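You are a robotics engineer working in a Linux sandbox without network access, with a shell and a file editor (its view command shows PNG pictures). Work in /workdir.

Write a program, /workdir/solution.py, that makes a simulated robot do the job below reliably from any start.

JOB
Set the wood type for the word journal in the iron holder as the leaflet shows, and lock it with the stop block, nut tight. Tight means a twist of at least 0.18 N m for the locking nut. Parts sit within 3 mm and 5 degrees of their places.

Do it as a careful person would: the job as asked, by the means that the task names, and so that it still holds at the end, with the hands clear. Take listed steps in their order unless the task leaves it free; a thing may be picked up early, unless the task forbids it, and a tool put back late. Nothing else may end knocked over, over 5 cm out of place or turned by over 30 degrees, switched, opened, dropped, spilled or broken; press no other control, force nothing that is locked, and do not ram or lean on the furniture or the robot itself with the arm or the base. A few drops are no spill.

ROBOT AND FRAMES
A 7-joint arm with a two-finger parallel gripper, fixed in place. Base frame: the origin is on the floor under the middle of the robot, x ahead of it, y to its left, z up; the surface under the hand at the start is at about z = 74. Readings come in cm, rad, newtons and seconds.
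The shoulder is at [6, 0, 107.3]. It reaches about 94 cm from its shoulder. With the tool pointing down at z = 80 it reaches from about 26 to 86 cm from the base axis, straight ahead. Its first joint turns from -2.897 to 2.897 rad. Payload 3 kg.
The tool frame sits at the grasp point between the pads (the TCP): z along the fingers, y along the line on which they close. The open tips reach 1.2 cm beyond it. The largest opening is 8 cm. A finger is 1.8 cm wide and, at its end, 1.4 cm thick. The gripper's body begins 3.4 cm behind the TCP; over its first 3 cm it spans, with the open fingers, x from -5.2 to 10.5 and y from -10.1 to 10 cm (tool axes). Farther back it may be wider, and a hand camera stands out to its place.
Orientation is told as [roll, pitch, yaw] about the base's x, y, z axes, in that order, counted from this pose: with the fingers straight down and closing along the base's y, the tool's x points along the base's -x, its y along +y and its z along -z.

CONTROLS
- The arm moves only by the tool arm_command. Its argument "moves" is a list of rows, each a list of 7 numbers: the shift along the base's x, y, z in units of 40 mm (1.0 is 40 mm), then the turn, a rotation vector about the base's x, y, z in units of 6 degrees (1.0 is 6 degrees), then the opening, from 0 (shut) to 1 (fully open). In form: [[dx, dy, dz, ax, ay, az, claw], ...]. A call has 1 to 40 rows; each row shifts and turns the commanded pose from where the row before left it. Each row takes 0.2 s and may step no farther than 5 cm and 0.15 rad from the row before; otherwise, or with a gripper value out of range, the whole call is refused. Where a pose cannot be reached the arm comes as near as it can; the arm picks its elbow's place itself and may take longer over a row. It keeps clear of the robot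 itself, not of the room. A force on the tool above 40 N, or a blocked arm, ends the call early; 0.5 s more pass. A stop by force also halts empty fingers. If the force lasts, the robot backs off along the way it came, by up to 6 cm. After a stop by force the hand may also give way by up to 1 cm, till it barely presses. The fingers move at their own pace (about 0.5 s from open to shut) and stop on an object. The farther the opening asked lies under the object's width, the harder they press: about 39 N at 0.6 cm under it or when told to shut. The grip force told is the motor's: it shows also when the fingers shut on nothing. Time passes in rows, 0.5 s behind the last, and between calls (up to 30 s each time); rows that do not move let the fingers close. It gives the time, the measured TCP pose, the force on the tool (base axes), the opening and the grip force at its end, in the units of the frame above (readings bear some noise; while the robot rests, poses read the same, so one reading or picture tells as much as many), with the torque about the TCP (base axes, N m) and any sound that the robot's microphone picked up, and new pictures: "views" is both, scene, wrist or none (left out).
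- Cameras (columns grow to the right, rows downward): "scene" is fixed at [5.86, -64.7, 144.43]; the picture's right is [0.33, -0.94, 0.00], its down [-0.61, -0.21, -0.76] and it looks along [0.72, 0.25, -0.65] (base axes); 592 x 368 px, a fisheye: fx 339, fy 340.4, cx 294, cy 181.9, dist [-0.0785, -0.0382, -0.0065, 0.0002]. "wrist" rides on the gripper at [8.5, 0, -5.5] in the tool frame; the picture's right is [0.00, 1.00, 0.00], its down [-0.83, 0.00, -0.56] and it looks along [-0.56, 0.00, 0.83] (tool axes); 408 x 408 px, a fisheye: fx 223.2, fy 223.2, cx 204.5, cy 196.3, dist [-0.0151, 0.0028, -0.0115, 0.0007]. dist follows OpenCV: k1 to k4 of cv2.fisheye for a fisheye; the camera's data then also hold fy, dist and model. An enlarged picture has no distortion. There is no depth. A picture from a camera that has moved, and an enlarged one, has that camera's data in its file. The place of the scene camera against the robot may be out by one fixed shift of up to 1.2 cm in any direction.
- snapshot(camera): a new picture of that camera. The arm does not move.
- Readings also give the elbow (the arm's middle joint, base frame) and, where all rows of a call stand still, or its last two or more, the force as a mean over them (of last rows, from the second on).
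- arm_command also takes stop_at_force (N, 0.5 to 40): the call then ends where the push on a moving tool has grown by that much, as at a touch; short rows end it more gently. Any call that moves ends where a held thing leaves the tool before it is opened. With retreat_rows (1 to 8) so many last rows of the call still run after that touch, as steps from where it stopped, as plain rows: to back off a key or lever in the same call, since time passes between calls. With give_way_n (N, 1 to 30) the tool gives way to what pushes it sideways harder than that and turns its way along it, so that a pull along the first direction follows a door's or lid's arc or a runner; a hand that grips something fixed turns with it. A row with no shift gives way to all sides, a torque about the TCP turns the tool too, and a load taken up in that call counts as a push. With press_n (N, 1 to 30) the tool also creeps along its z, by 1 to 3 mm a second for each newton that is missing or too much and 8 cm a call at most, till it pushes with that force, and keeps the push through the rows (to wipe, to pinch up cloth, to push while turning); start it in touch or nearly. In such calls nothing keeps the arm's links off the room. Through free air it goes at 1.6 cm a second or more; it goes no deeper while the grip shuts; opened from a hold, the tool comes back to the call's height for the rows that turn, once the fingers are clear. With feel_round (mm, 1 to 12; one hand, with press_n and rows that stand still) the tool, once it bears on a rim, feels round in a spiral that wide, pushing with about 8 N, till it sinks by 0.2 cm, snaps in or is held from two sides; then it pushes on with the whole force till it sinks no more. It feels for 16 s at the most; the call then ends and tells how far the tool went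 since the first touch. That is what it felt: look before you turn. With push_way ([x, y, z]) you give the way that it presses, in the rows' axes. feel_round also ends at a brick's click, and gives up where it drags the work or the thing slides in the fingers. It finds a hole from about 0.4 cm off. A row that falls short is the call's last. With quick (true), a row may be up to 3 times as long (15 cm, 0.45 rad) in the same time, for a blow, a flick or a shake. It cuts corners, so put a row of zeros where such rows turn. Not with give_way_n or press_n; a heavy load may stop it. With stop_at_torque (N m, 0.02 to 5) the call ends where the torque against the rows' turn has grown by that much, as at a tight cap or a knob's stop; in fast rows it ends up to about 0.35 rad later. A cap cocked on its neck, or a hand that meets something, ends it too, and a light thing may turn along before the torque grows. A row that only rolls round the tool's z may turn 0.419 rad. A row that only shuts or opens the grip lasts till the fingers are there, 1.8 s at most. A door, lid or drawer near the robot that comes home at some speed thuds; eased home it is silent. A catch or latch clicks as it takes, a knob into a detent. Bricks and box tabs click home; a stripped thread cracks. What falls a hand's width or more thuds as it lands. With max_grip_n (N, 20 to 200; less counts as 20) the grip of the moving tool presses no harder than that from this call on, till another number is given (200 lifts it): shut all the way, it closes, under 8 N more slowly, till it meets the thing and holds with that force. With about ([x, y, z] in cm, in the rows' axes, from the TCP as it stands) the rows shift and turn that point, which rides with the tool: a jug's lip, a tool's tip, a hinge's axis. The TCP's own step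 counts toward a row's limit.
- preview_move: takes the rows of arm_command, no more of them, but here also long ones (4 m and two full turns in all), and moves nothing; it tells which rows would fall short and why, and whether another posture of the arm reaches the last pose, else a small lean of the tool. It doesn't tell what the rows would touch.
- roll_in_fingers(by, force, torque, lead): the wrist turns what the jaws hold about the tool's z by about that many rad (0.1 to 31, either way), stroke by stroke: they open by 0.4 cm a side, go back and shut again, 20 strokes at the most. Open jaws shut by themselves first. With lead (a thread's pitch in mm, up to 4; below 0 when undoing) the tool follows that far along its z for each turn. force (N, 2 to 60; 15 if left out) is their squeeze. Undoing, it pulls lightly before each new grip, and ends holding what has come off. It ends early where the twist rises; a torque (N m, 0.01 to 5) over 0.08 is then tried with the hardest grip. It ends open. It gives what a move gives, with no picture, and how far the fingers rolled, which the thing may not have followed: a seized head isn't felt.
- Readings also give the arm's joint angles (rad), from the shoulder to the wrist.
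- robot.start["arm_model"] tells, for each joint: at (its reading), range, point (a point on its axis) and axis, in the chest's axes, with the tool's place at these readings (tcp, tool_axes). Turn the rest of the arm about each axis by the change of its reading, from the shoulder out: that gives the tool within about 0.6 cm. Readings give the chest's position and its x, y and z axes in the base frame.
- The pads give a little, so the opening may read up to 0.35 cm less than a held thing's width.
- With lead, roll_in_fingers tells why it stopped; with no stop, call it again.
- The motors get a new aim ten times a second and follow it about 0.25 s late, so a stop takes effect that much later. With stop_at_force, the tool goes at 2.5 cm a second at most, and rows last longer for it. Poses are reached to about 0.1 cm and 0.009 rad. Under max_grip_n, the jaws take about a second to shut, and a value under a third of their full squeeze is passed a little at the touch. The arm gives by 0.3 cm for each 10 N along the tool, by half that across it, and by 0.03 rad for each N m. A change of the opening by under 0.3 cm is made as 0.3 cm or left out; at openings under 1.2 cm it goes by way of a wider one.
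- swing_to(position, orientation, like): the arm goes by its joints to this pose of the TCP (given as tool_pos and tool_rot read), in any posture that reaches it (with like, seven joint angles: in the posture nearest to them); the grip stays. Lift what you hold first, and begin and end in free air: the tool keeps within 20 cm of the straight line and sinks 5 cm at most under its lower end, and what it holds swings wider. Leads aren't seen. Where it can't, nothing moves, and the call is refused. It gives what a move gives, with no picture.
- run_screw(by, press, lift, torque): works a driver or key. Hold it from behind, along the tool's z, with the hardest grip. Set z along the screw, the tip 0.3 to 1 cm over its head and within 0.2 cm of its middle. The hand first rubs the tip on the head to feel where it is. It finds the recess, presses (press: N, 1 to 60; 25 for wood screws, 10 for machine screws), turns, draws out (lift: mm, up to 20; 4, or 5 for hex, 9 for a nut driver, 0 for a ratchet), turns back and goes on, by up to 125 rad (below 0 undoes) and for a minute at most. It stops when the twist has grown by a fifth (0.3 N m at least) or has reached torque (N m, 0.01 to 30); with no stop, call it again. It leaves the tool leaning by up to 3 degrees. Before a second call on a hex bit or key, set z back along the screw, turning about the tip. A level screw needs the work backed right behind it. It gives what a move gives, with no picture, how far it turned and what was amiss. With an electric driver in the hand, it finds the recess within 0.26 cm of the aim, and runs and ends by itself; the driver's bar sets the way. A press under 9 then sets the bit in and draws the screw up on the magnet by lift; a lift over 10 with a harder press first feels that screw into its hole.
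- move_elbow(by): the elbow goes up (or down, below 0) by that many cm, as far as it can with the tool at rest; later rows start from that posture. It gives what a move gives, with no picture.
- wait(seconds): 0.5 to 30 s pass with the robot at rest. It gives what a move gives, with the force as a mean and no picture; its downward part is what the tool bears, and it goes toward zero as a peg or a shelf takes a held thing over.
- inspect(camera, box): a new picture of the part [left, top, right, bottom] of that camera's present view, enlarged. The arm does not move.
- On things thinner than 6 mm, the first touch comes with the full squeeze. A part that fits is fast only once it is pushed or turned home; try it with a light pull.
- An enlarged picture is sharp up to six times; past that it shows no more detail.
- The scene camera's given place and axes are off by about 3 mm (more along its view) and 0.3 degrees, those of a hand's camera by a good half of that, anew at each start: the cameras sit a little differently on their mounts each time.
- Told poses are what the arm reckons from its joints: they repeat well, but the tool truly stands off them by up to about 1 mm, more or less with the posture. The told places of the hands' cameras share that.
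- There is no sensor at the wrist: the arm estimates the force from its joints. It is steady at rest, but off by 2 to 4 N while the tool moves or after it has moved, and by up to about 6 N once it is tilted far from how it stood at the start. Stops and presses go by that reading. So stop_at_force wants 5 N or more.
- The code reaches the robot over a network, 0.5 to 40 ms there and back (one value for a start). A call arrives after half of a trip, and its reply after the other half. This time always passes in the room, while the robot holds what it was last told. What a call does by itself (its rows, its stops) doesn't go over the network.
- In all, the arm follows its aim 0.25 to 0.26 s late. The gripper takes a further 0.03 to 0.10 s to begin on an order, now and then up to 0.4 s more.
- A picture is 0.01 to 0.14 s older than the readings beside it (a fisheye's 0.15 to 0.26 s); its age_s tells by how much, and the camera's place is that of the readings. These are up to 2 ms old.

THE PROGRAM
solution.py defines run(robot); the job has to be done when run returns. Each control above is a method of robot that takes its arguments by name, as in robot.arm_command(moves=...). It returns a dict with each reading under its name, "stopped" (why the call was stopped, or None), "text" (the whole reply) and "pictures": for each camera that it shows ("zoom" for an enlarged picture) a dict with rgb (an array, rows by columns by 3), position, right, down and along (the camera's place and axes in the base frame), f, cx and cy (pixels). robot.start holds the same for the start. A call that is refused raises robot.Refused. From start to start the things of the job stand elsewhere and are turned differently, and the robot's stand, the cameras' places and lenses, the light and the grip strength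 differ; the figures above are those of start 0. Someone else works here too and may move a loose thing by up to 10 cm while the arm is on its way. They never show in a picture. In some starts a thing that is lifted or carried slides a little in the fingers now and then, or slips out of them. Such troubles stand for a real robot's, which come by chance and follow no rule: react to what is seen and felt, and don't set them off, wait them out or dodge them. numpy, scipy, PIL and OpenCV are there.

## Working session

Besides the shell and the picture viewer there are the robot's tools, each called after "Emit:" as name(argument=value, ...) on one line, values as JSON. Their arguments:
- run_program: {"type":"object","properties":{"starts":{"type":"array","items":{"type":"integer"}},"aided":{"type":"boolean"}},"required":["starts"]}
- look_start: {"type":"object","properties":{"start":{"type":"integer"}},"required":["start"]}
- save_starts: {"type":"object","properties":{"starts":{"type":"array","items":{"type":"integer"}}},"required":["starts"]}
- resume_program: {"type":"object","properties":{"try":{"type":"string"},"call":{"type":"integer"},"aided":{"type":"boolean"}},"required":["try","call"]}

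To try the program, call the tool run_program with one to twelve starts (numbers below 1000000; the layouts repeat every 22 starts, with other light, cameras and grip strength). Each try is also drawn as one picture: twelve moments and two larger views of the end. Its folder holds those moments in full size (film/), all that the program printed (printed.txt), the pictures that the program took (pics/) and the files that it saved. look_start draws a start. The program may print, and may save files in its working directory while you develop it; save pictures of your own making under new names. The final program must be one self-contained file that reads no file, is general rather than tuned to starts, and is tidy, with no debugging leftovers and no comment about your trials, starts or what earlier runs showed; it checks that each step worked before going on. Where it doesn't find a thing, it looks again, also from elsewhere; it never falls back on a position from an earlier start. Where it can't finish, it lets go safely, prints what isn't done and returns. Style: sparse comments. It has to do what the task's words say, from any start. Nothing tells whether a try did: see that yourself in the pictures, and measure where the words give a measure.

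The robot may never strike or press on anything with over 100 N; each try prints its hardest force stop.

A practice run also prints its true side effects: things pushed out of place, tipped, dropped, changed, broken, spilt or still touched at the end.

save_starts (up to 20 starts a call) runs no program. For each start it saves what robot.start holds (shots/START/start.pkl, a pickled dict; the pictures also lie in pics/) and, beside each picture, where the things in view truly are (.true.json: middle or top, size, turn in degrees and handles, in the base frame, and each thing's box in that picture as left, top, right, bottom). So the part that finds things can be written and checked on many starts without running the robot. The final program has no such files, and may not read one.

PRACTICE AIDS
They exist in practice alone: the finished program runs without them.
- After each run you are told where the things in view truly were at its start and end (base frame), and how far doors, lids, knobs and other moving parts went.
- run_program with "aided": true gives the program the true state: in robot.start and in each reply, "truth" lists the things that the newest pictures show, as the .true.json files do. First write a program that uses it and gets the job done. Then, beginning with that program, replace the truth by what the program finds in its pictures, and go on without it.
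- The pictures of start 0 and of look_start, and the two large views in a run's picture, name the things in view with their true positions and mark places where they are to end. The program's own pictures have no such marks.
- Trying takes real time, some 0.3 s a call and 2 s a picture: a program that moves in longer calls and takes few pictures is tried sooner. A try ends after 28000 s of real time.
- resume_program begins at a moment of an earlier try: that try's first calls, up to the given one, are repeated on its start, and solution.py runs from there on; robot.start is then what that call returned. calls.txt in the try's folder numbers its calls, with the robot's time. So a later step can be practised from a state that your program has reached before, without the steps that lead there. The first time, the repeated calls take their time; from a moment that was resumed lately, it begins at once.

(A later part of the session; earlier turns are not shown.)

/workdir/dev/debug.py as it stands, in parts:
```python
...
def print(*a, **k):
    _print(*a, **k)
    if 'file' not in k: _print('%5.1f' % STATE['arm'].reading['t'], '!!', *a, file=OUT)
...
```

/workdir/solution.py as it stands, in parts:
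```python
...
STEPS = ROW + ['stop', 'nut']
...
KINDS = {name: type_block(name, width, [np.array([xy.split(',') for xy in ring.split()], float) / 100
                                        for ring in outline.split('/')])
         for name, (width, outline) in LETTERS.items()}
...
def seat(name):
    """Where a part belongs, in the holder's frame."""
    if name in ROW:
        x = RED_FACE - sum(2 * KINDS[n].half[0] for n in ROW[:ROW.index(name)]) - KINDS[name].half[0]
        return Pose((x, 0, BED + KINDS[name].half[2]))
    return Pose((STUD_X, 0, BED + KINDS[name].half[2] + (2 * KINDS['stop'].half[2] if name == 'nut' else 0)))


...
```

Emit:
run_program(starts=[7011,7012,7013,7014,7015,7016,7017,7018,7019,7020,7021])

```text
start 7011: the program ran to its end; ended at 764 s after 437 calls; force stops 0; side effects: none; picture: runs/046_start7011/film.png
truly, at the start (base frame, cm): letter j block middle [77.1, 40.2, 74.7], turned -171.0 degrees; letter o block middle [20.9, 72.0, 75.2], turned -38.0 degrees; letter u block middle [81.9, 25.1, 75.2], turned 163.0 degrees; letter r block middle [38.7, 73.0, 76.1], turned -168.0 degrees; letter n block middle [64.4, 51.9, 75.8], turned 10.0 degrees; letter a block middle [30.3, 59.6, 76.1], turned 47.0 degrees; letter l block middle [43.8, 69.1, 76.1], turned 48.0 degrees; flower block middle [63.1, 21.5, 76.1], turned 76.0 degrees; stop block middle [48.3, 61.6, 75.9], turned 121.0 degrees; locking nut middle [72.3, 45.8, 74.7], turned -151.0 degrees; letter t block middle [35.4, 61.5, 76.1], turned -45.0 degrees; iron type holder middle [48.8, 46.7, 77.0], turned -45.0 degrees
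truly, at the end (base frame, cm): letter j block middle [56.1, 39.4, 77.3], turned -45.0 degrees; letter o block middle [54.8, 40.7, 77.3], turned -45.0 degrees; letter u block middle [53.1, 42.4, 77.3], turned -45.0 degrees; letter r block middle [51.4, 44.1, 77.3], turned -45.0 degrees; letter n block middle [49.7, 45.7, 77.3], turned -45.0 degrees; letter a block middle [47.9, 47.6, 77.3], turned -45.0 degrees; letter l block middle [46.3, 49.2, 77.3], turned -45.0 degrees; flower block middle [44.6, 50.9, 77.3], turned 135.0 degrees; stop block middle [42.3, 53.2, 77.1], turned 135.0 degrees; locking nut middle [42.3, 53.2, 78.8], turned -120.0 degrees; iron type holder middle [48.8, 46.6, 77.0], turned -45.0 degrees; letter t block middle [35.4, 61.5, 76.1], turned -45.0 degrees; blue project board middle [50.2, 48.1, 74.4], turned -45.0 degrees; type leaflet middle [69.3, 67.2, 87.3], turned -45.0 degrees; letter e block middle [63.7, 33.2, 76.1], turned -45.0 degrees
The type is set and locked.

start 7012: the program ran to its end; ended at 737 s after 412 calls; force stops 0; side effects: none; picture: runs/046_start7012/film.png
truly, at the start (base frame, cm): letter j block middle [72.5, 33.6, 76.1], turned -67.0 degrees; letter o block middle [20.7, 74.9, 75.2], turned -173.0 degrees; letter u block middle [79.0, 28.5, 75.2], turned -62.0 degrees; letter r block middle [34.6, 78.9, 76.1], turned -164.0 degrees; letter n block middle [50.8, 58.5, 76.1], turned 175.0 degrees; letter a block middle [20.8, 65.9, 76.1], turned 150.0 degrees; letter l block middle [43.6, 66.8, 76.1], turned -110.0 degrees; flower block middle [52.1, 24.2, 75.2], turned 136.0 degrees; stop block middle [38.9, 74.2, 75.9], turned -34.0 degrees; locking nut middle [63.9,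 52.5, 75.1], turned 151.0 degrees; iron type holder middle [45.3, 50.2, 77.0], turned -45.0 degrees; blue project board middle [46.7, 51.6, 74.4], turned -45.0 degrees; letter e block middle [60.1, 36.8, 76.1], turned -45.0 degrees; letter t block middle [31.8, 65.1, 76.1], turned -45.0 degrees
truly, at the end (base frame, cm): letter j block middle [52.6, 42.9, 77.3], turned -45.0 degrees; letter o block middle [51.2, 44.3, 77.3], turned 135.0 degrees; letter u block middle [49.5, 46.0, 77.3], turned -45.0 degrees; letter r block middle [47.9, 47.6, 77.3], turned -45.0 degrees; letter n block middle [46.2, 49.3, 77.3], turned -45.0 degrees; letter a block middle [44.4, 51.2, 77.3], turned -45.0 degrees; letter l block middle [42.7, 52.8, 77.3], turned -45.0 degrees; flower block middle [41.0, 54.4, 77.3], turned 135.0 degrees; stop block middle [38.7, 56.8, 77.1], turned 135.0 degrees; locking nut middle [38.7, 56.8, 78.8], turned -139.0 degrees; iron type holder middle [45.3, 50.2, 77.0], turned -45.0 degrees; letter t block middle [31.8, 65.0, 76.1], turned -45.0 degrees; blue project board middle [46.7, 51.6, 74.4], turned -45.0 degrees; type leaflet middle [65.7, 70.7, 87.3], turned -45.0 degrees; letter e block middle [60.1, 36.8, 76.1], turned -45.0 degrees
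The type is set and locked.

start 7013: the program ran to its end; ended at 645 s after 383 calls; force stops 0; side effects: none; picture: runs/046_start7013/film.png
truly, at the start (base frame, cm): letter j block middle [62.2, -33.8, 76.1], turned -63.0 degrees; letter o block middle [55.3, 29.5, 76.1], turned -4.0 degrees; letter u block middle [75.5, -32.2, 76.1], turned -164.0 degrees; letter r block middle [73.3, 23.2, 76.1], turned 116.0 degrees; letter n block middle [70.9, -3.7, 76.1], turned -134.0 degrees; letter a block middle [65.8, 25.6, 76.1], turned -169.0 degrees; letter l block middle [78.5, 19.7, 75.2], turned -86.0 degrees; flower block middle [49.4, -29.8, 75.2], turned 26.0 degrees; stop block middle [77.6, -2.4, 75.6], turned 36.0 degrees; locking nut middle [75.3, -10.4, 75.6], turned 165.0 degrees; iron type holder middle [62.5, -1.5, 77.0], turned -90.0 degrees; blue project board middle [64.5, -1.5, 74.4], turned -90.0 degrees; letter e block middle [63.5, -21.5, 76.1], turned -90.0 degrees; letter t block middle [63.5, 18.5, 76.1], turned -90.0 degrees
truly, at the end (base frame, cm): letter j block middle [62.5, -11.8, 77.3], turned -90.0 degrees; letter o block middle [62.5, -9.9, 77.3], turned 90.0 degrees; letter u block middle [62.5, -7.5, 77.3], turned -90.0 degrees; letter r block middle [62.5, -5.2, 77.3], turned -90.0 degrees; letter n block middle [62.5, -2.8, 77.3], turned -90.0 degrees; letter a block middle [62.5, -0.2, 77.3], turned -90.0 degrees; letter l block middle [62.5, 2.1, 77.3], turned -90.0 degrees; flower block middle [62.4, 4.5, 77.3], turned 90.0 degrees; stop block middle [62.5, 7.8, 77.1], turned 90.0 degrees; locking nut middle [62.4, 7.8, 78.8], turned -171.0 degrees; iron type holder middle [62.5,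 -1.5, 77.0], turned -90.0 degrees; letter t block middle [63.5, 18.5, 76.1], turned -90.0 degrees; blue project board middle [64.5, -1.5, 74.4], turned -90.0 degrees; type leaflet middle [91.5, -1.5, 87.3], turned -90.0 degrees; letter e block middle [63.5, -21.5, 76.1], turned -90.0 degrees
While setting the O block: it no longer lies where it was seen.
The type is set and locked.

start 7014: the program ran to its end; ended at 595 s after 339 calls; force stops 0; side effects: none; picture: runs/046_start7014/film.png
truly, at the start (base frame, cm): letter j block middle [72.9, -37.5, 75.2], turned 98.0 degrees; letter o block middle [56.8, 16.6, 76.1], turned -44.0 degrees; letter u block middle [70.4, -26.7, 76.1], turned -176.0 degrees; letter r block middle [72.4, 32.6, 75.7], turned 50.0 degrees; letter n block middle [78.0, -19.2, 75.7], turned 103.0 degrees; letter a block middle [64.0, 22.8, 76.1], turned -108.0 degrees; letter l block middle [73.8, 21.0, 76.1], turned 148.0 degrees; flower block middle [57.5, -31.4, 76.1], turned -14.0 degrees; stop block middle [71.2, 11.7, 75.9], turned -90.0 degrees; locking nut middle [71.0, 6.4, 75.6], turned 10.0 degrees; iron type holder middle [62.5, -1.5, 77.0], turned -90.0 degrees; letter t block middle [63.5, 18.5, 76.1], turned -90.0 degrees; blue project board middle [64.5, -1.5, 74.4], turned -90.0 degrees
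truly, at the end (base frame, cm): letter j block middle [62.5, -11.8, 77.3], turned -90.0 degrees; letter o block middle [62.5, -9.9, 77.3], turned -90.0 degrees; letter u block middle [62.5, -7.5, 77.3], turned -90.0 degrees; letter r block middle [62.5, -5.2, 77.3], turned -90.0 degrees; letter n block middle [62.5, -2.8, 77.3], turned -90.0 degrees; letter a block middle [62.5, -0.2, 77.3], turned -90.0 degrees; letter l block middle [62.4, 2.1, 77.3], turned -90.0 degrees; flower block middle [62.5, 4.5, 77.3], turned 90.0 degrees; stop block middle [62.5, 7.8, 77.1], turned -90.0 degrees; locking nut middle [62.5, 7.8, 78.8], turned 34.0 degrees; iron type holder middle [62.5, -1.5, 77.0], turned -90.0 degrees; letter t block middle [63.5, 18.5, 76.1], turned -90.0 degrees; blue project board middle [64.5, -1.5, 74.4], turned -90.0 degrees; type leaflet middle [90.7, -1.7, 87.3], turned -90.0 degrees; letter e block middle [63.5, -21.5, 76.1], turned -90.0 degrees
The type is set and locked.

start 7015: the program ran to its end; ended at 703 s after 438 calls; force stops 0; side effects: none; picture: runs/046_start7015/film.png
truly, at the start (base frame, cm): letter j block middle [74.3, -9.1, 76.1], turned -36.0 degrees; letter o block middle [56.9, 43.4, 76.1], turned 97.0 degrees; letter u block middle [77.2, -15.8, 75.7], turned 49.0 degrees; letter r block middle [80.7, 44.8, 75.2], turned 80.0 degrees; letter n block middle [75.7, -0.9, 76.1], turned 79.0 degrees; letter a block middle [56.2, 51.3, 76.1], turned -12.0 degrees; letter l block middle [75.1, 23.7, 76.1], turned -43.0 degrees; flower block middle [47.6, -7.7, 75.2], turned -142.0 degrees; stop block middle [78.4, 12.6, 75.5], turned 160.0 degrees; locking nut middle [70.3, 30.9, 75.6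], turned -65.0 degrees; letter e block middle [63.5, -1.5, 76.1], turned -90.0 degrees; iron type holder middle [62.5, 18.5, 77.0], turned -90.0 degrees; blue project board middle [64.5, 18.5, 74.4], turned -90.0 degrees; brown muslin middle [56.0, -33.3, 76.6], its own corners [[53.9, -33.8, 74.1], [57.5, -41.0, 74.8], [53.3, -27.5, 79.5], [59.1, -21.4, 74.1]], 13% lying open
truly, at the end (base frame, cm): letter j block middle [62.5, 8.2, 77.3], turned -90.0 degrees; letter o block middle [62.5, 10.1, 77.3], turned 90.0 degrees; letter u block middle [62.5, 12.5, 77.3], turned -90.0 degrees; letter r block middle [62.4, 14.8, 77.3], turned -90.0 degrees; letter n block middle [62.4, 17.2, 77.3], turned -90.0 degrees; letter a block middle [62.5, 19.8, 77.3], turned -90.0 degrees; letter l block middle [62.4, 22.1, 77.3], turned -90.0 degrees; flower block middle [62.5, 24.4, 77.3], turned -90.0 degrees; stop block middle [62.4, 27.8, 77.1], turned -90.0 degrees; locking nut middle [62.4, 27.8, 78.8], turned -75.0 degrees; iron type holder middle [62.5, 18.5, 77.0], turned -90.0 degrees; letter t block middle [63.5, 38.5, 76.1], turned -90.0 degrees; blue project board middle [64.5, 18.5, 74.4], turned -90.0 degrees; type leaflet middle [91.5, 18.5, 87.3], turned -90.0 degrees; letter e block middle [63.5, -1.5, 76.1], turned -90.0 degrees
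While setting the R block: the hand has no room to set it.
While setting the R block: it no longer lies where it was seen.
The type is set and locked.

start 7016: the program ran to its end; ended at 727 s after 408 calls; force stops 0; side effects: none; picture: runs/046_start7016/film.png
truly, at the start (base frame, cm): letter j block middle [74.7, -19.2, 76.1], turned -151.0 degrees; letter o block middle [68.3, 49.5, 75.2], turned 161.0 degrees; letter u block middle [82.7, -16.4, 75.7], turned -152.0 degrees; letter r block middle [79.1, 48.5, 75.1], turned -118.0 degrees; letter n block middle [80.5, -8.8, 76.1], turned 19.0 degrees; letter a block middle [60.2, 44.5, 76.1], turned -60.0 degrees; letter l block middle [74.3, 13.3, 76.1], turned 46.0 degrees; flower block middle [55.7, -11.5, 75.7], turned -63.0 degrees; stop block middle [79.4, 23.7, 75.9], turned 93.0 degrees; locking nut middle [71.7, 29.0, 75.6], turned 100.0 degrees; iron type holder middle [67.5, 13.5, 77.0], turned -90.0 degrees; blue project board middle [69.5, 13.5, 74.4], turned -90.0 degrees; letter e block middle [68.5, -6.5, 76.1], turned -90.0 degrees; letter t block middle [68.5, 33.5, 76.1], turned -90.0 degrees
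truly, at the end (base frame, cm): letter j block middle [67.4, 3.1, 77.3], turned -89.0 degrees; letter o block middle [67.4, 5.0, 77.3], turned 91.0 degrees; letter u block middle [67.4, 7.5, 77.3], turned -89.0 degrees; letter r block middle [67.3, 9.8, 77.3], turned -89.0 degrees; letter n block middle [67.3, 12.2, 77.3], turned -89.0 degrees; letter a block middle [67.2, 14.8, 77.3], turned -89.0 degrees; letter l block middle [67.2, 17.1, 77.3], turned -89.0 degrees; flower block middle [67.2, 19.4, 77.3], turned -89.0 degrees; stop block middle [67.2, 22.7, 77.1], turned 91.0 degrees; locking nut middle [67.1, 22.8, 78.8], turned 86.0 degrees; iron type holder middle [67.3, 13.4, 77.0], turned -89.0 degrees; letter t block middle [68.5, 33.5, 76.1], turned -90.0 degrees; blue project board middle [69.5, 13.5, 74.4], turned -90.0 degrees; type leaflet middle [95.1, 11.1, 87.3], turned -91.0 degrees; letter e block middle [68.5, -6.5, 76.1], turned -90.0 degrees
The type is set and locked.

start 7017: the program ran to its end; ended at 727 s after 454 calls; force stops 0; side effects: none; picture: runs/046_start7017/film.png
truly, at the start (base frame, cm): letter j block middle [64.4, -8.6, 76.1], turned -3.0 degrees; letter o block middle [56.6, 52.9, 75.7], turned 172.0 degrees; letter u block middle [78.6, -11.7, 75.6], turned -60.0 degrees; letter r block middle [73.1, 44.7, 76.1], turned 86.0 degrees; letter n block middle [72.3, 11.6, 76.1], turned 141.0 degrees; letter a block middle [67.6, 55.1, 75.2], turned 104.0 degrees; letter l block middle [69.6, 16.3, 76.1], turned 100.0 degrees; flower block middle [54.4, -11.3, 76.1], turned -85.0 degrees; stop block middle [69.9, 29.4, 75.9], turned -36.0 degrees; locking nut middle [75.7, 39.3, 75.6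], turned 56.0 degrees; letter e block middle [63.5, -1.5, 76.1], turned -90.0 degrees; iron type holder middle [62.5, 18.5, 77.0], turned -90.0 degrees; blue project board middle [64.5, 18.5, 74.4], turned -90.0 degrees; brown muslin middle [56.0, -33.3, 76.6], its own corners [[53.9, -33.8, 74.1], [57.5, -41.0, 74.8], [53.3, -27.5, 79.5], [59.1, -21.4, 74.1]], 13% lying open; type leaflet middle [89.6, 15.2, 87.3], turned -88.0 degrees
truly, at the end (base frame, cm): letter j block middle [62.5, 8.1, 77.3], turned -90.0 degrees; letter o block middle [62.5, 10.1, 77.3], turned 90.0 degrees; letter u block middle [62.5, 12.5, 77.3], turned -90.0 degrees; letter r block middle [62.5, 14.8, 77.3], turned -90.0 degrees; letter n block middle [62.5, 17.2, 77.3], turned -90.0 degrees; letter a block middle [62.5, 19.8, 77.3], turned -90.0 degrees; letter l block middle [62.5, 22.1, 77.3], turned -90.0 degrees; flower block middle [62.5, 24.4, 77.3], turned -90.0 degrees; stop block middle [62.5, 27.8, 77.1], turned -90.0 degrees; locking nut middle [62.5, 27.8, 78.8], turned 89.0 degrees; iron type holder middle [62.5, 18.5, 77.0], turned -90.0 degrees; letter t block middle [63.5, 38.5, 76.1], turned -90.0 degrees; blue project board middle [64.5, 18.5, 74.4], turned -90.0 degrees; type leaflet middle [89.6, 15.2, 87.3], turned -88.0 degrees; letter e block middle [63.5, -1.5, 76.1], turned -90.0 degrees
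While setting the U block: stopped in row 8: the held thing left the tool; the commanded pose is now the measured one.
While setting the U block: the fingers met something on their way down.
The type is set and locked.

start 7018: the program ran to its end; ended at 639 s after 378 calls; force stops 0; side effects: none; picture: runs/046_start7018/film.png
truly, at the start (base frame, cm): letter j block middle [72.1, 42.3, 76.1], turned 145.0 degrees; letter o block middle [23.7, 66.3, 76.1], turned -7.0 degrees; letter u block middle [79.1, 41.0, 75.2], turned 63.0 degrees; letter r block middle [34.2, 80.8, 76.1], turned -149.0 degrees; letter n block middle [65.8, 47.0, 76.1], turned -110.0 degrees; letter a block middle [23.3, 73.6, 76.1], turned 164.0 degrees; letter l block middle [55.6, 50.4, 76.1], turned 22.0 degrees; flower block middle [64.8, 23.8, 76.1], turned 45.0 degrees; stop block middle [62.2, 52.8, 75.9], turned -167.0 degrees; locking nut middle [41.4, 69.1, 75.6], turned -115.0 degrees
truly, at the end (base frame, cm): letter j block middle [52.6, 42.9, 77.3], turned -45.0 degrees; letter o block middle [51.3, 44.2, 77.3], turned -45.0 degrees; letter u block middle [49.5, 45.9, 77.3], turned -45.0 degrees; letter r block middle [47.9, 47.6, 77.3], turned -45.0 degrees; letter n block middle [46.2, 49.3, 77.3], turned -45.0 degrees; letter a block middle [44.3, 51.1, 77.3], turned -45.0 degrees; letter l block middle [42.8, 52.8, 77.3], turned -45.0 degrees; flower block middle [41.1, 54.4, 77.3], turned 135.0 degrees; stop block middle [38.7, 56.8, 77.1], turned -45.0 degrees; locking nut middle [38.7, 56.8, 78.8], turned -92.0 degrees; iron type holder middle [45.3, 50.2, 77.0], turned -45.0 degrees; letter t block middle [31.8, 65.0, 76.1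], turned -45.0 degrees; blue project board middle [46.7, 51.6, 74.4], turned -45.0 degrees; type leaflet middle [61.8, 73.9, 87.3], turned -45.0 degrees
While setting the A block: stopped in row 18: the held thing left the tool; the commanded pose is now the measured one.
The type is set and locked.

start 7019: the program ran to its end; ended at 775 s after 481 calls; force stops 0; side effects: none; picture: runs/046_start7019/film.png
truly, at the start (base frame, cm): letter j block middle [80.3, -22.2, 75.2], turned 30.0 degrees; letter o block middle [60.8, 34.6, 76.1], turned 167.0 degrees; letter u block middle [63.3, -35.1, 75.2], turned 41.0 degrees; letter r block middle [78.3, 31.7, 75.2], turned -5.0 degrees; letter n block middle [78.1, -12.6, 75.7], turned 30.0 degrees; letter a block middle [54.8, 26.9, 76.1], turned 25.0 degrees; letter l block middle [78.4, -4.8, 75.2], turned 83.0 degrees; flower block middle [53.4, -17.0, 76.1], turned 10.0 degrees; stop block middle [75.9, 19.1, 75.9], turned 67.0 degrees; locking nut middle [69.0, 3.4, 75.6], turned -46.0 degrees; iron type holder middle [62.5, 3.5, 77.0], turned -90.0 degrees; blue project board middle [64.5, 3.5, 74.4], turned -90.0 degrees; letter e block middle [63.5, -16.5, 76.1], turned -90.0 degrees; letter t block middle [63.5, 23.5, 76.1], turned -90.0 degrees
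truly, at the end (base frame, cm): letter j block middle [62.6, -6.8, 77.3], turned -90.0 degrees; letter o block middle [62.6, -4.9, 77.3], turned 90.0 degrees; letter u block middle [62.6, -2.5, 77.3], turned -90.0 degrees; letter r block middle [62.6, -0.2, 77.3], turned -90.0 degrees; letter n block middle [62.6, 2.2, 77.3], turned -90.0 degrees; letter a block middle [62.5, 4.8, 77.3], turned -90.0 degrees; letter l block middle [62.5, 7.1, 77.3], turned -90.0 degrees; flower block middle [62.6, 9.5, 77.3], turned 90.0 degrees; stop block middle [62.5, 12.8, 77.1], turned 90.0 degrees; locking nut middle [62.5, 12.8, 78.8], turned 7.0 degrees; iron type holder middle [62.5, 3.5, 77.0], turned -90.0 degrees; letter t block middle [63.5, 23.5, 76.1], turned -90.0 degrees; blue project board middle [64.5, 3.5, 74.4], turned -90.0 degrees; type leaflet middle [91.5, 3.5, 87.3], turned -90.0 degrees; letter e block middle [63.5, -16.5, 76.1], turned -90.0 degrees
While setting the J block: stopped in row 6: the held thing left the tool; the commanded pose is now the measured one.
While setting the N block: stopped in row 18: the held thing left the tool; the commanded pose is now the measured one.
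While setting the A block: stopped in row 11: the held thing left the tool; the commanded pose is now the measured one.
The type is set and locked.

start 7020: the program ran to its end; ended at 627 s after 361 calls; force stops 0; side effects: none; picture: runs/046_start7020/film.png
truly, at the start (base frame, cm): letter j block middle [66.1, -22.8, 76.1], turned -172.0 degrees; letter o block middle [65.3, 28.0, 76.1], turned -54.0 degrees; letter u block middle [68.6, -28.1, 76.1], turned 94.0 degrees; letter r block middle [81.3, 30.7, 75.2], turned 73.0 degrees; letter n block middle [74.1, -5.1, 76.1], turned 69.0 degrees; letter a block middle [64.7, 34.4, 76.1], turned -98.0 degrees; letter l block middle [70.8, 14.6, 76.1], turned -58.0 degrees; flower block middle [58.3, -28.8, 76.1], turned -2.0 degrees; stop block middle [77.9, 7.6, 75.5], turned 93.0 degrees; locking nut middle [75.3, 1.4, 75.6], turned -91.0 degrees; brown muslin middle [56.0, -48.3, 76.6], its own corners [[53.9, -48.8, 74.1], [57.5, -56.0, 74.8], [53.3, -42.4, 79.5], [59.2, -36.4, 74.1]], 13% lying open; letter e block middle [63.5, -16.5, 76.1], turned -90.0 degrees
truly, at the end (base frame, cm): letter j block middle [62.5, -6.8, 77.3], turned -90.0 degrees; letter o block middle [62.5, -4.9, 77.3], turned -90.0 degrees; letter u block middle [62.5, -2.5, 77.3], turned -90.0 degrees; letter r block middle [62.5, -0.2, 77.3], turned -90.0 degrees; letter n block middle [62.5, 2.2, 77.3], turned -90.0 degrees; letter a block middle [62.5, 4.8, 77.3], turned -90.0 degrees; letter l block middle [62.5, 7.1, 77.3], turned -90.0 degrees; flower block middle [62.5, 9.5, 77.3], turned 90.0 degrees; stop block middle [62.4, 12.8, 77.1], turned 90.0 degrees; locking nut middle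 [62.4, 12.8, 78.8], turned -45.0 degrees; iron type holder middle [62.5, 3.5, 77.0], turned -90.0 degrees; letter t block middle [63.5, 23.5, 76.1], turned -90.0 degrees; blue project board middle [64.5, 3.5, 74.4], turned -90.0 degrees; type leaflet middle [90.9, 1.7, 87.3], turned -90.0 degrees; letter e block middle [63.5, -16.5, 76.1], turned -90.0 degrees
The type is set and locked.

start 7021: the program ran to its end; ended at 661 s after 368 calls; force stops 0; side effects: none; picture: runs/046_start7021/film.png
truly, at the start (base frame, cm): letter j block middle [68.2, 43.6, 76.1], turned -72.0 degrees; letter o block middle [17.4, 69.7, 76.1], turned -121.0 degrees; letter u block middle [70.3, 26.5, 75.2], turned -52.0 degrees; letter r block middle [24.8, 82.2, 76.1], turned -51.0 degrees; letter n block middle [67.5, 50.3, 75.2], turned -122.0 degrees; letter a block middle [22.1, 62.9, 76.1], turned -60.0 degrees; letter l block middle [37.3, 69.1, 76.1], turned -93.0 degrees; flower block middle [60.1, 24.1, 75.8], turned 70.0 degrees; stop block middle [41.8, 76.0, 75.0], turned -48.0 degrees; locking nut middle [49.9, 63.8, 75.6], turned -78.0 degrees; brown muslin middle [73.8, 12.5, 76.6], its own corners [[72.6, 10.7, 74.1], [80.3, 8.1, 74.8], [67.7, 14.7, 79.5], [67.6, 23.2, 74.1]], 13% lying open; letter e block middle [56.6, 40.3, 76.1], turned -45.0 degrees
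truly, at the end (base frame, cm): letter j block middle [49.1, 46.4, 77.3], turned -45.0 degrees; letter o block middle [47.7, 47.8, 77.3], turned -45.0 degrees; letter u block middle [46.0, 49.5, 77.3], turned -45.0 degrees; letter r block middle [44.4, 51.2, 77.3], turned -45.0 degrees; letter n block middle [42.7, 52.9, 77.3], turned -45.0 degrees; letter a block middle [40.8, 54.7, 77.3], turned -45.0 degrees; letter l block middle [39.2, 56.3, 77.3], turned -45.0 degrees; flower block middle [37.6, 58.0, 77.3], turned -45.0 degrees; stop block middle [35.2, 60.3, 77.1], turned 134.0 degrees; locking nut middle [35.2, 60.3, 78.8], turned -43.0 degrees; iron type holder middle [41.8, 53.7, 77.0], turned -45.0 degrees; letter t block middle [28.3, 68.6, 76.1], turned -45.0 degrees; blue project board middle [43.2, 55.2, 74.4], turned -45.0 degrees; type leaflet middle [62.2, 74.2, 87.3], turned -45.0 degrees; letter e block middle [56.6, 40.3, 76.1], turned -45.0 degrees
The type is set and locked.
```

```bash
cd /workdir && cat > /tmp/ends.txt <<'E'
7000 62.4 18.2 -90 62.5 20.1 -90 62.5 22.5 -90 62.5 24.8 -90 62.4 27.2 -90 62.4 29.8 -90 62.4 32.1 -90 62.5 34.4 -90 62.4 37.8 90 62.4 37.8 0 62.5 28.5 -90
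7001 52.6 42.9 -45 51.2 44.2 135 49.5 45.9 -45 47.9 47.6 -45 46.2 49.2 -45 44.3 51.1 -45 42.7 52.7 -45 41.1 54.4 -45 38.7 56.7 -44 38.7 56.7 0 45.3 50.2 -45
7002 62.5 8.2 -90 62.5 10.1 -90 62.4 12.5 -90 62.4 14.8 -90 62.4 17.2 -90 62.4 19.8 -90 62.4 22.1 -90 62.4 24.5 90 62.4 27.8 -90 62.4 27.8 0 62.4 18.5 -90
7003 56.0 39.3 -45 54.7 40.7 135 53.0 42.4 -45 51.3 44.0 -45 49.6 45.7 -45 47.8 47.5 -45 46.2 49.1 -45 44.5 50.8 135 42.1 53.2 -45 42.1 53.2 0 48.7 46.6 -45
7004 62.5 18.2 -90 62.5 20.1 90 62.5 22.5 -90 62.5 24.8 -90 62.5 27.2 -90 62.4 29.8 -90 62.5 32.1 -90 62.5 34.5 -90 62.5 37.8 -90 62.4 37.8 0 62.5 28.5 -90
7005 62.5 -16.8 -90 62.5 -14.9 90 62.5 -12.5 -90 62.5 -10.1 -90 62.4 -7.7 -90 62.4 -5.1 -90 62.5 -2.9 -90 62.5 -0.5 90 62.4 2.8 -90 62.4 2.8 0 62.5 -6.5 -90
7006 62.5 -11.9 -90 62.5 -9.9 -90 62.5 -7.5 -90 62.5 -5.2 -90 62.5 -2.8 -90 62.5 -0.2 -90 62.5 2.1 -90 62.5 4.4 90 62.5 7.7 90 62.5 7.8 0 62.5 -1.5 -90
7007 63.2 32.3 -45 61.8 33.6 -45 60.1 35.4 -45 58.5 37.0 -45 56.8 38.7 -45 54.9 40.5 -45 53.3 42.1 -45 51.7 43.8 135 49.3 46.2 -45 49.3 46.2 0 55.9 39.6 -45
7008 62.5 18.2 -90 62.5 20.1 -90 62.4 22.5 -90 62.5 24.8 -90 62.5 27.2 -90 62.5 29.8 -90 62.4 32.1 -90 62.4 34.5 -90 62.5 37.8 -90 62.5 37.8 0 62.5 28.5 -90
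7009 62.5 8.1 -90 62.4 10.1 90 62.5 12.5 -90 62.5 14.8 -90 62.4 17.2 -90 62.4 19.8 -90 62.4 22.1 -90 62.4 24.4 90 62.4 27.7 -90 62.4 27.8 0 62.4 18.5 -90
7010 59.6 35.8 -45 58.3 37.2 -45 56.5 38.9 -45 54.9 40.5 -45 53.2 42.2 -45 51.4 44.0 -45 49.7 45.6 -45 48.1 47.3 -45 45.7 49.6 135 45.7 49.7 0 52.3 43.1 -45
7011 56.1 39.4 -45 54.8 40.7 -45 53.1 42.4 -45 51.4 44.1 -45 49.7 45.7 -45 47.9 47.6 -45 46.3 49.2 -45 44.6 50.9 135 42.3 53.2 135 42.3 53.2 0 48.8 46.6 -45
7012 52.6 42.9 -45 51.2 44.3 135 49.5 46.0 -45 47.9 47.6 -45 46.2 49.3 -45 44.4 51.2 -45 42.7 52.8 -45 41.0 54.4 135 38.7 56.8 135 38.7 56.8 0 45.3 50.2 -45
7013 62.5 -11.8 -90 62.5 -9.9 90 62.5 -7.5 -90 62.5 -5.2 -90 62.5 -2.8 -90 62.5 -0.2 -90 62.5 2.1 -90 62.4 4.5 90 62.5 7.8 90 62.4 7.8 0 62.5 -1.5 -90
7014 62.5 -11.8 -90 62.5 -9.9 -90 62.5 -7.5 -90 62.5 -5.2 -90 62.5 -2.8 -90 62.5 -0.2 -90 62.4 2.1 -90 62.5 4.5 90 62.5 7.8 -90 62.5 7.8 0 62.5 -1.5 -90
7015 62.5 8.2 -90 62.5 10.1 90 62.5 12.5 -90 62.4 14.8 -90 62.4 17.2 -90 62.5 19.8 -90 62.4 22.1 -90 62.5 24.4 -90 62.4 27.8 -90 62.4 27.8 0 62.5 18.5 -90
7016 67.4 3.1 -89 67.4 5.0 91 67.4 7.5 -89 67.3 9.8 -89 67.3 12.2 -89 67.2 14.8 -89 67.2 17.1 -89 67.2 19.4 -89 67.2 22.7 91 67.1 22.8 0 67.3 13.4 -89
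7017 62.5 8.1 -90 62.5 10.1 90 62.5 12.5 -90 62.5 14.8 -90 62.5 17.2 -90 62.5 19.8 -90 62.5 22.1 -90 62.5 24.4 -90 62.5 27.8 -90 62.5 27.8 0 62.5 18.5 -90
7018 52.6 42.9 -45 51.3 44.2 -45 49.5 45.9 -45 47.9 47.6 -45 46.2 49.3 -45 44.3 51.1 -45 42.8 52.8 -45 41.1 54.4 135 38.7 56.8 -45 38.7 56.8 0 45.3 50.2 -45
7019 62.6 -6.8 -90 62.6 -4.9 90 62.6 -2.5 -90 62.6 -0.2 -90 62.6 2.2 -90 62.5 4.8 -90 62.5 7.1 -90 62.6 9.5 90 62.5 12.8 90 62.5 12.8 0 62.5 3.5 -90
7020 62.5 -6.8 -90 62.5 -4.9 -90 62.5 -2.5 -90 62.5 -0.2 -90 62.5 2.2 -90 62.5 4.8 -90 62.5 7.1 -90 62.5 9.5 90 62.4 12.8 90 62.4 12.8 0 62.5 3.5 -90
7021 49.1 46.4 -45 47.7 47.8 -45 46.0 49.5 -45 44.4 51.2 -45 42.7 52.9 -45 40.8 54.7 -45 39.2 56.3 -45 37.6 58.0 -45 35.2 60.3 134 35.2 60.3 0 41.8 53.7 -45
E
python3 - <<'E'
import numpy as np, solution as s
worst=0
for l in open('/tmp/ends.txt'):
    v=l.split(); d=np.array(v[1:],float).reshape(-1,3); h=d[-1]; a=np.radians(h[2])
    R=np.array([[np.cos(a),-np.sin(a)],[np.sin(a),np.cos(a)]])
    loc=(d[:-1,:2]-h[:2])@R
    off=np.linalg.norm(loc-[s.seat(n).p[:2] for n in s.STEPS],axis=1)
    ang=[abs((t-h[2]+(p:=180 if s.KINDS[n].two_way else 360)/2)%p-p/2) for n,t in zip(s.STEPS[:-1],d[:-2,2])]
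    print(v[0],'max off mm %.1f'%(10*off.max()),'max angle',max(ang))
E
rm -rf __pycache__; cmp solution.py runs/046_start7021/solution.py && echo same; grep -c "left the tool" runs/04[56]_start*/printed.txt | grep -v ":0"
```

```text
7000 max off mm 1.3 max angle 0.0
7001 max off mm 1.2 max angle 1.0
7002 max off mm 1.0 max angle 0.0
7003 max off mm 1.2 max angle 0.0
7004 max off mm 1.3 max angle 0.0
7005 max off mm 1.1 max angle 0.0
7006 max off mm 1.1 max angle 0.0
7007 max off mm 0.9 max angle 0.0
7008 max off mm 1.2 max angle 0.0
7009 max off mm 1.3 max angle 0.0
7010 max off mm 1.0 max angle 0.0
7011 max off mm 1.0 max angle 0.0
7012 max off mm 0.8 max angle 0.0
7013 max off mm 1.0 max angle 0.0
7014 max off mm 1.2 max angle 0.0
7015 max off mm 1.2 max angle 0.0
7016 max off mm 1.3 max angle 0.0
7017 max off mm 1.1 max angle 0.0
7018 max off mm 1.0 max angle 0.0
7019 max off mm 1.2 max angle 0.0
7020 max off mm 1.0 max angle 0.0
7021 max off mm 0.8 max angle 1.0
same
runs/045_start7000/printed.txt:3
runs/045_start7001/printed.txt:2
runs/045_start7002/printed.txt:2
runs/046_start7017/printed.txt:1
runs/046_start7018/printed.txt:1
runs/046_start7019/printed.txt:3
```

View /workdir/runs/046_start7016/film.png

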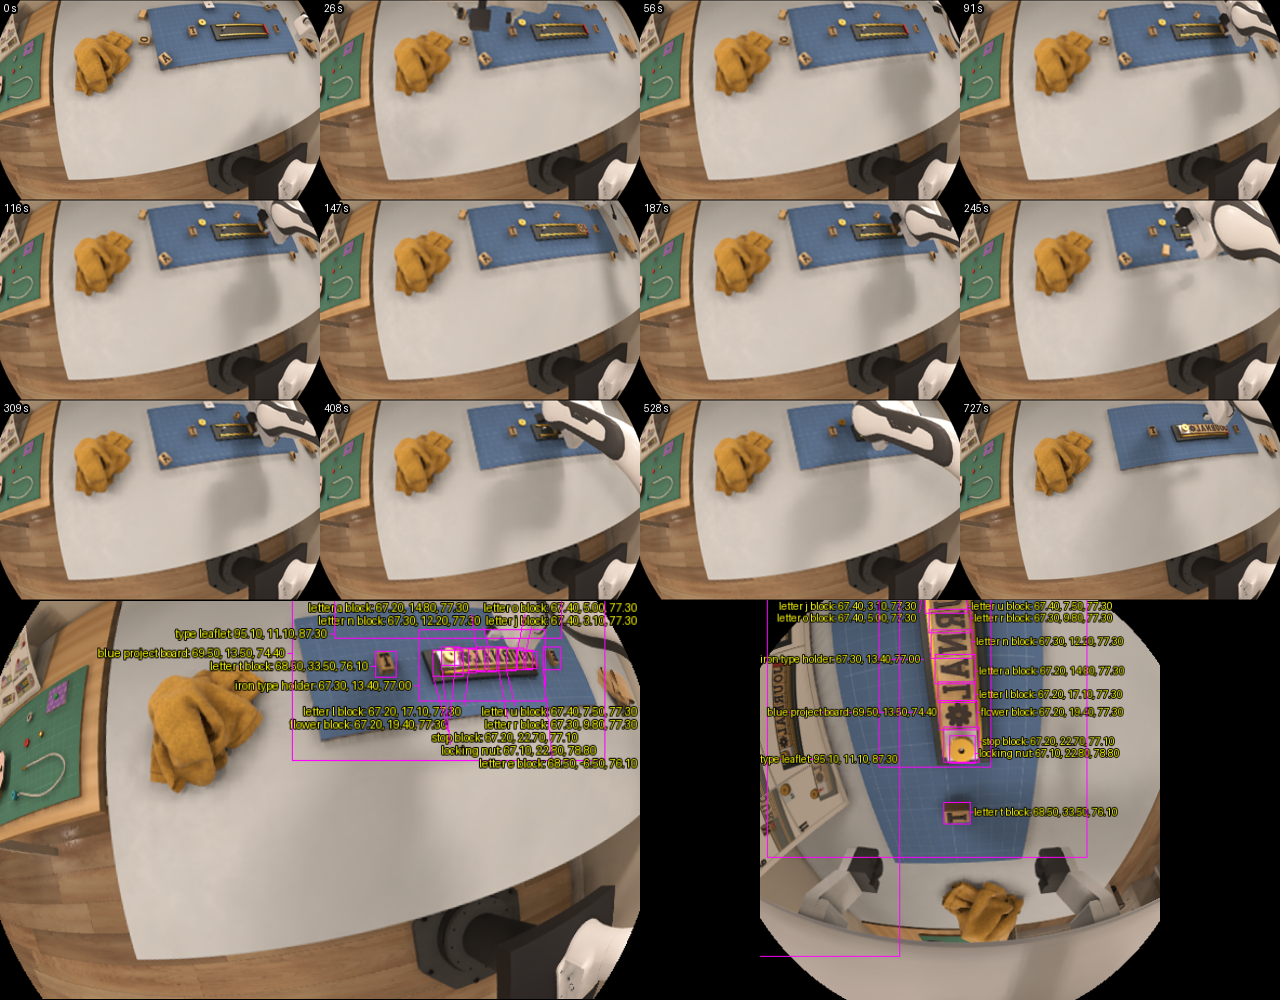

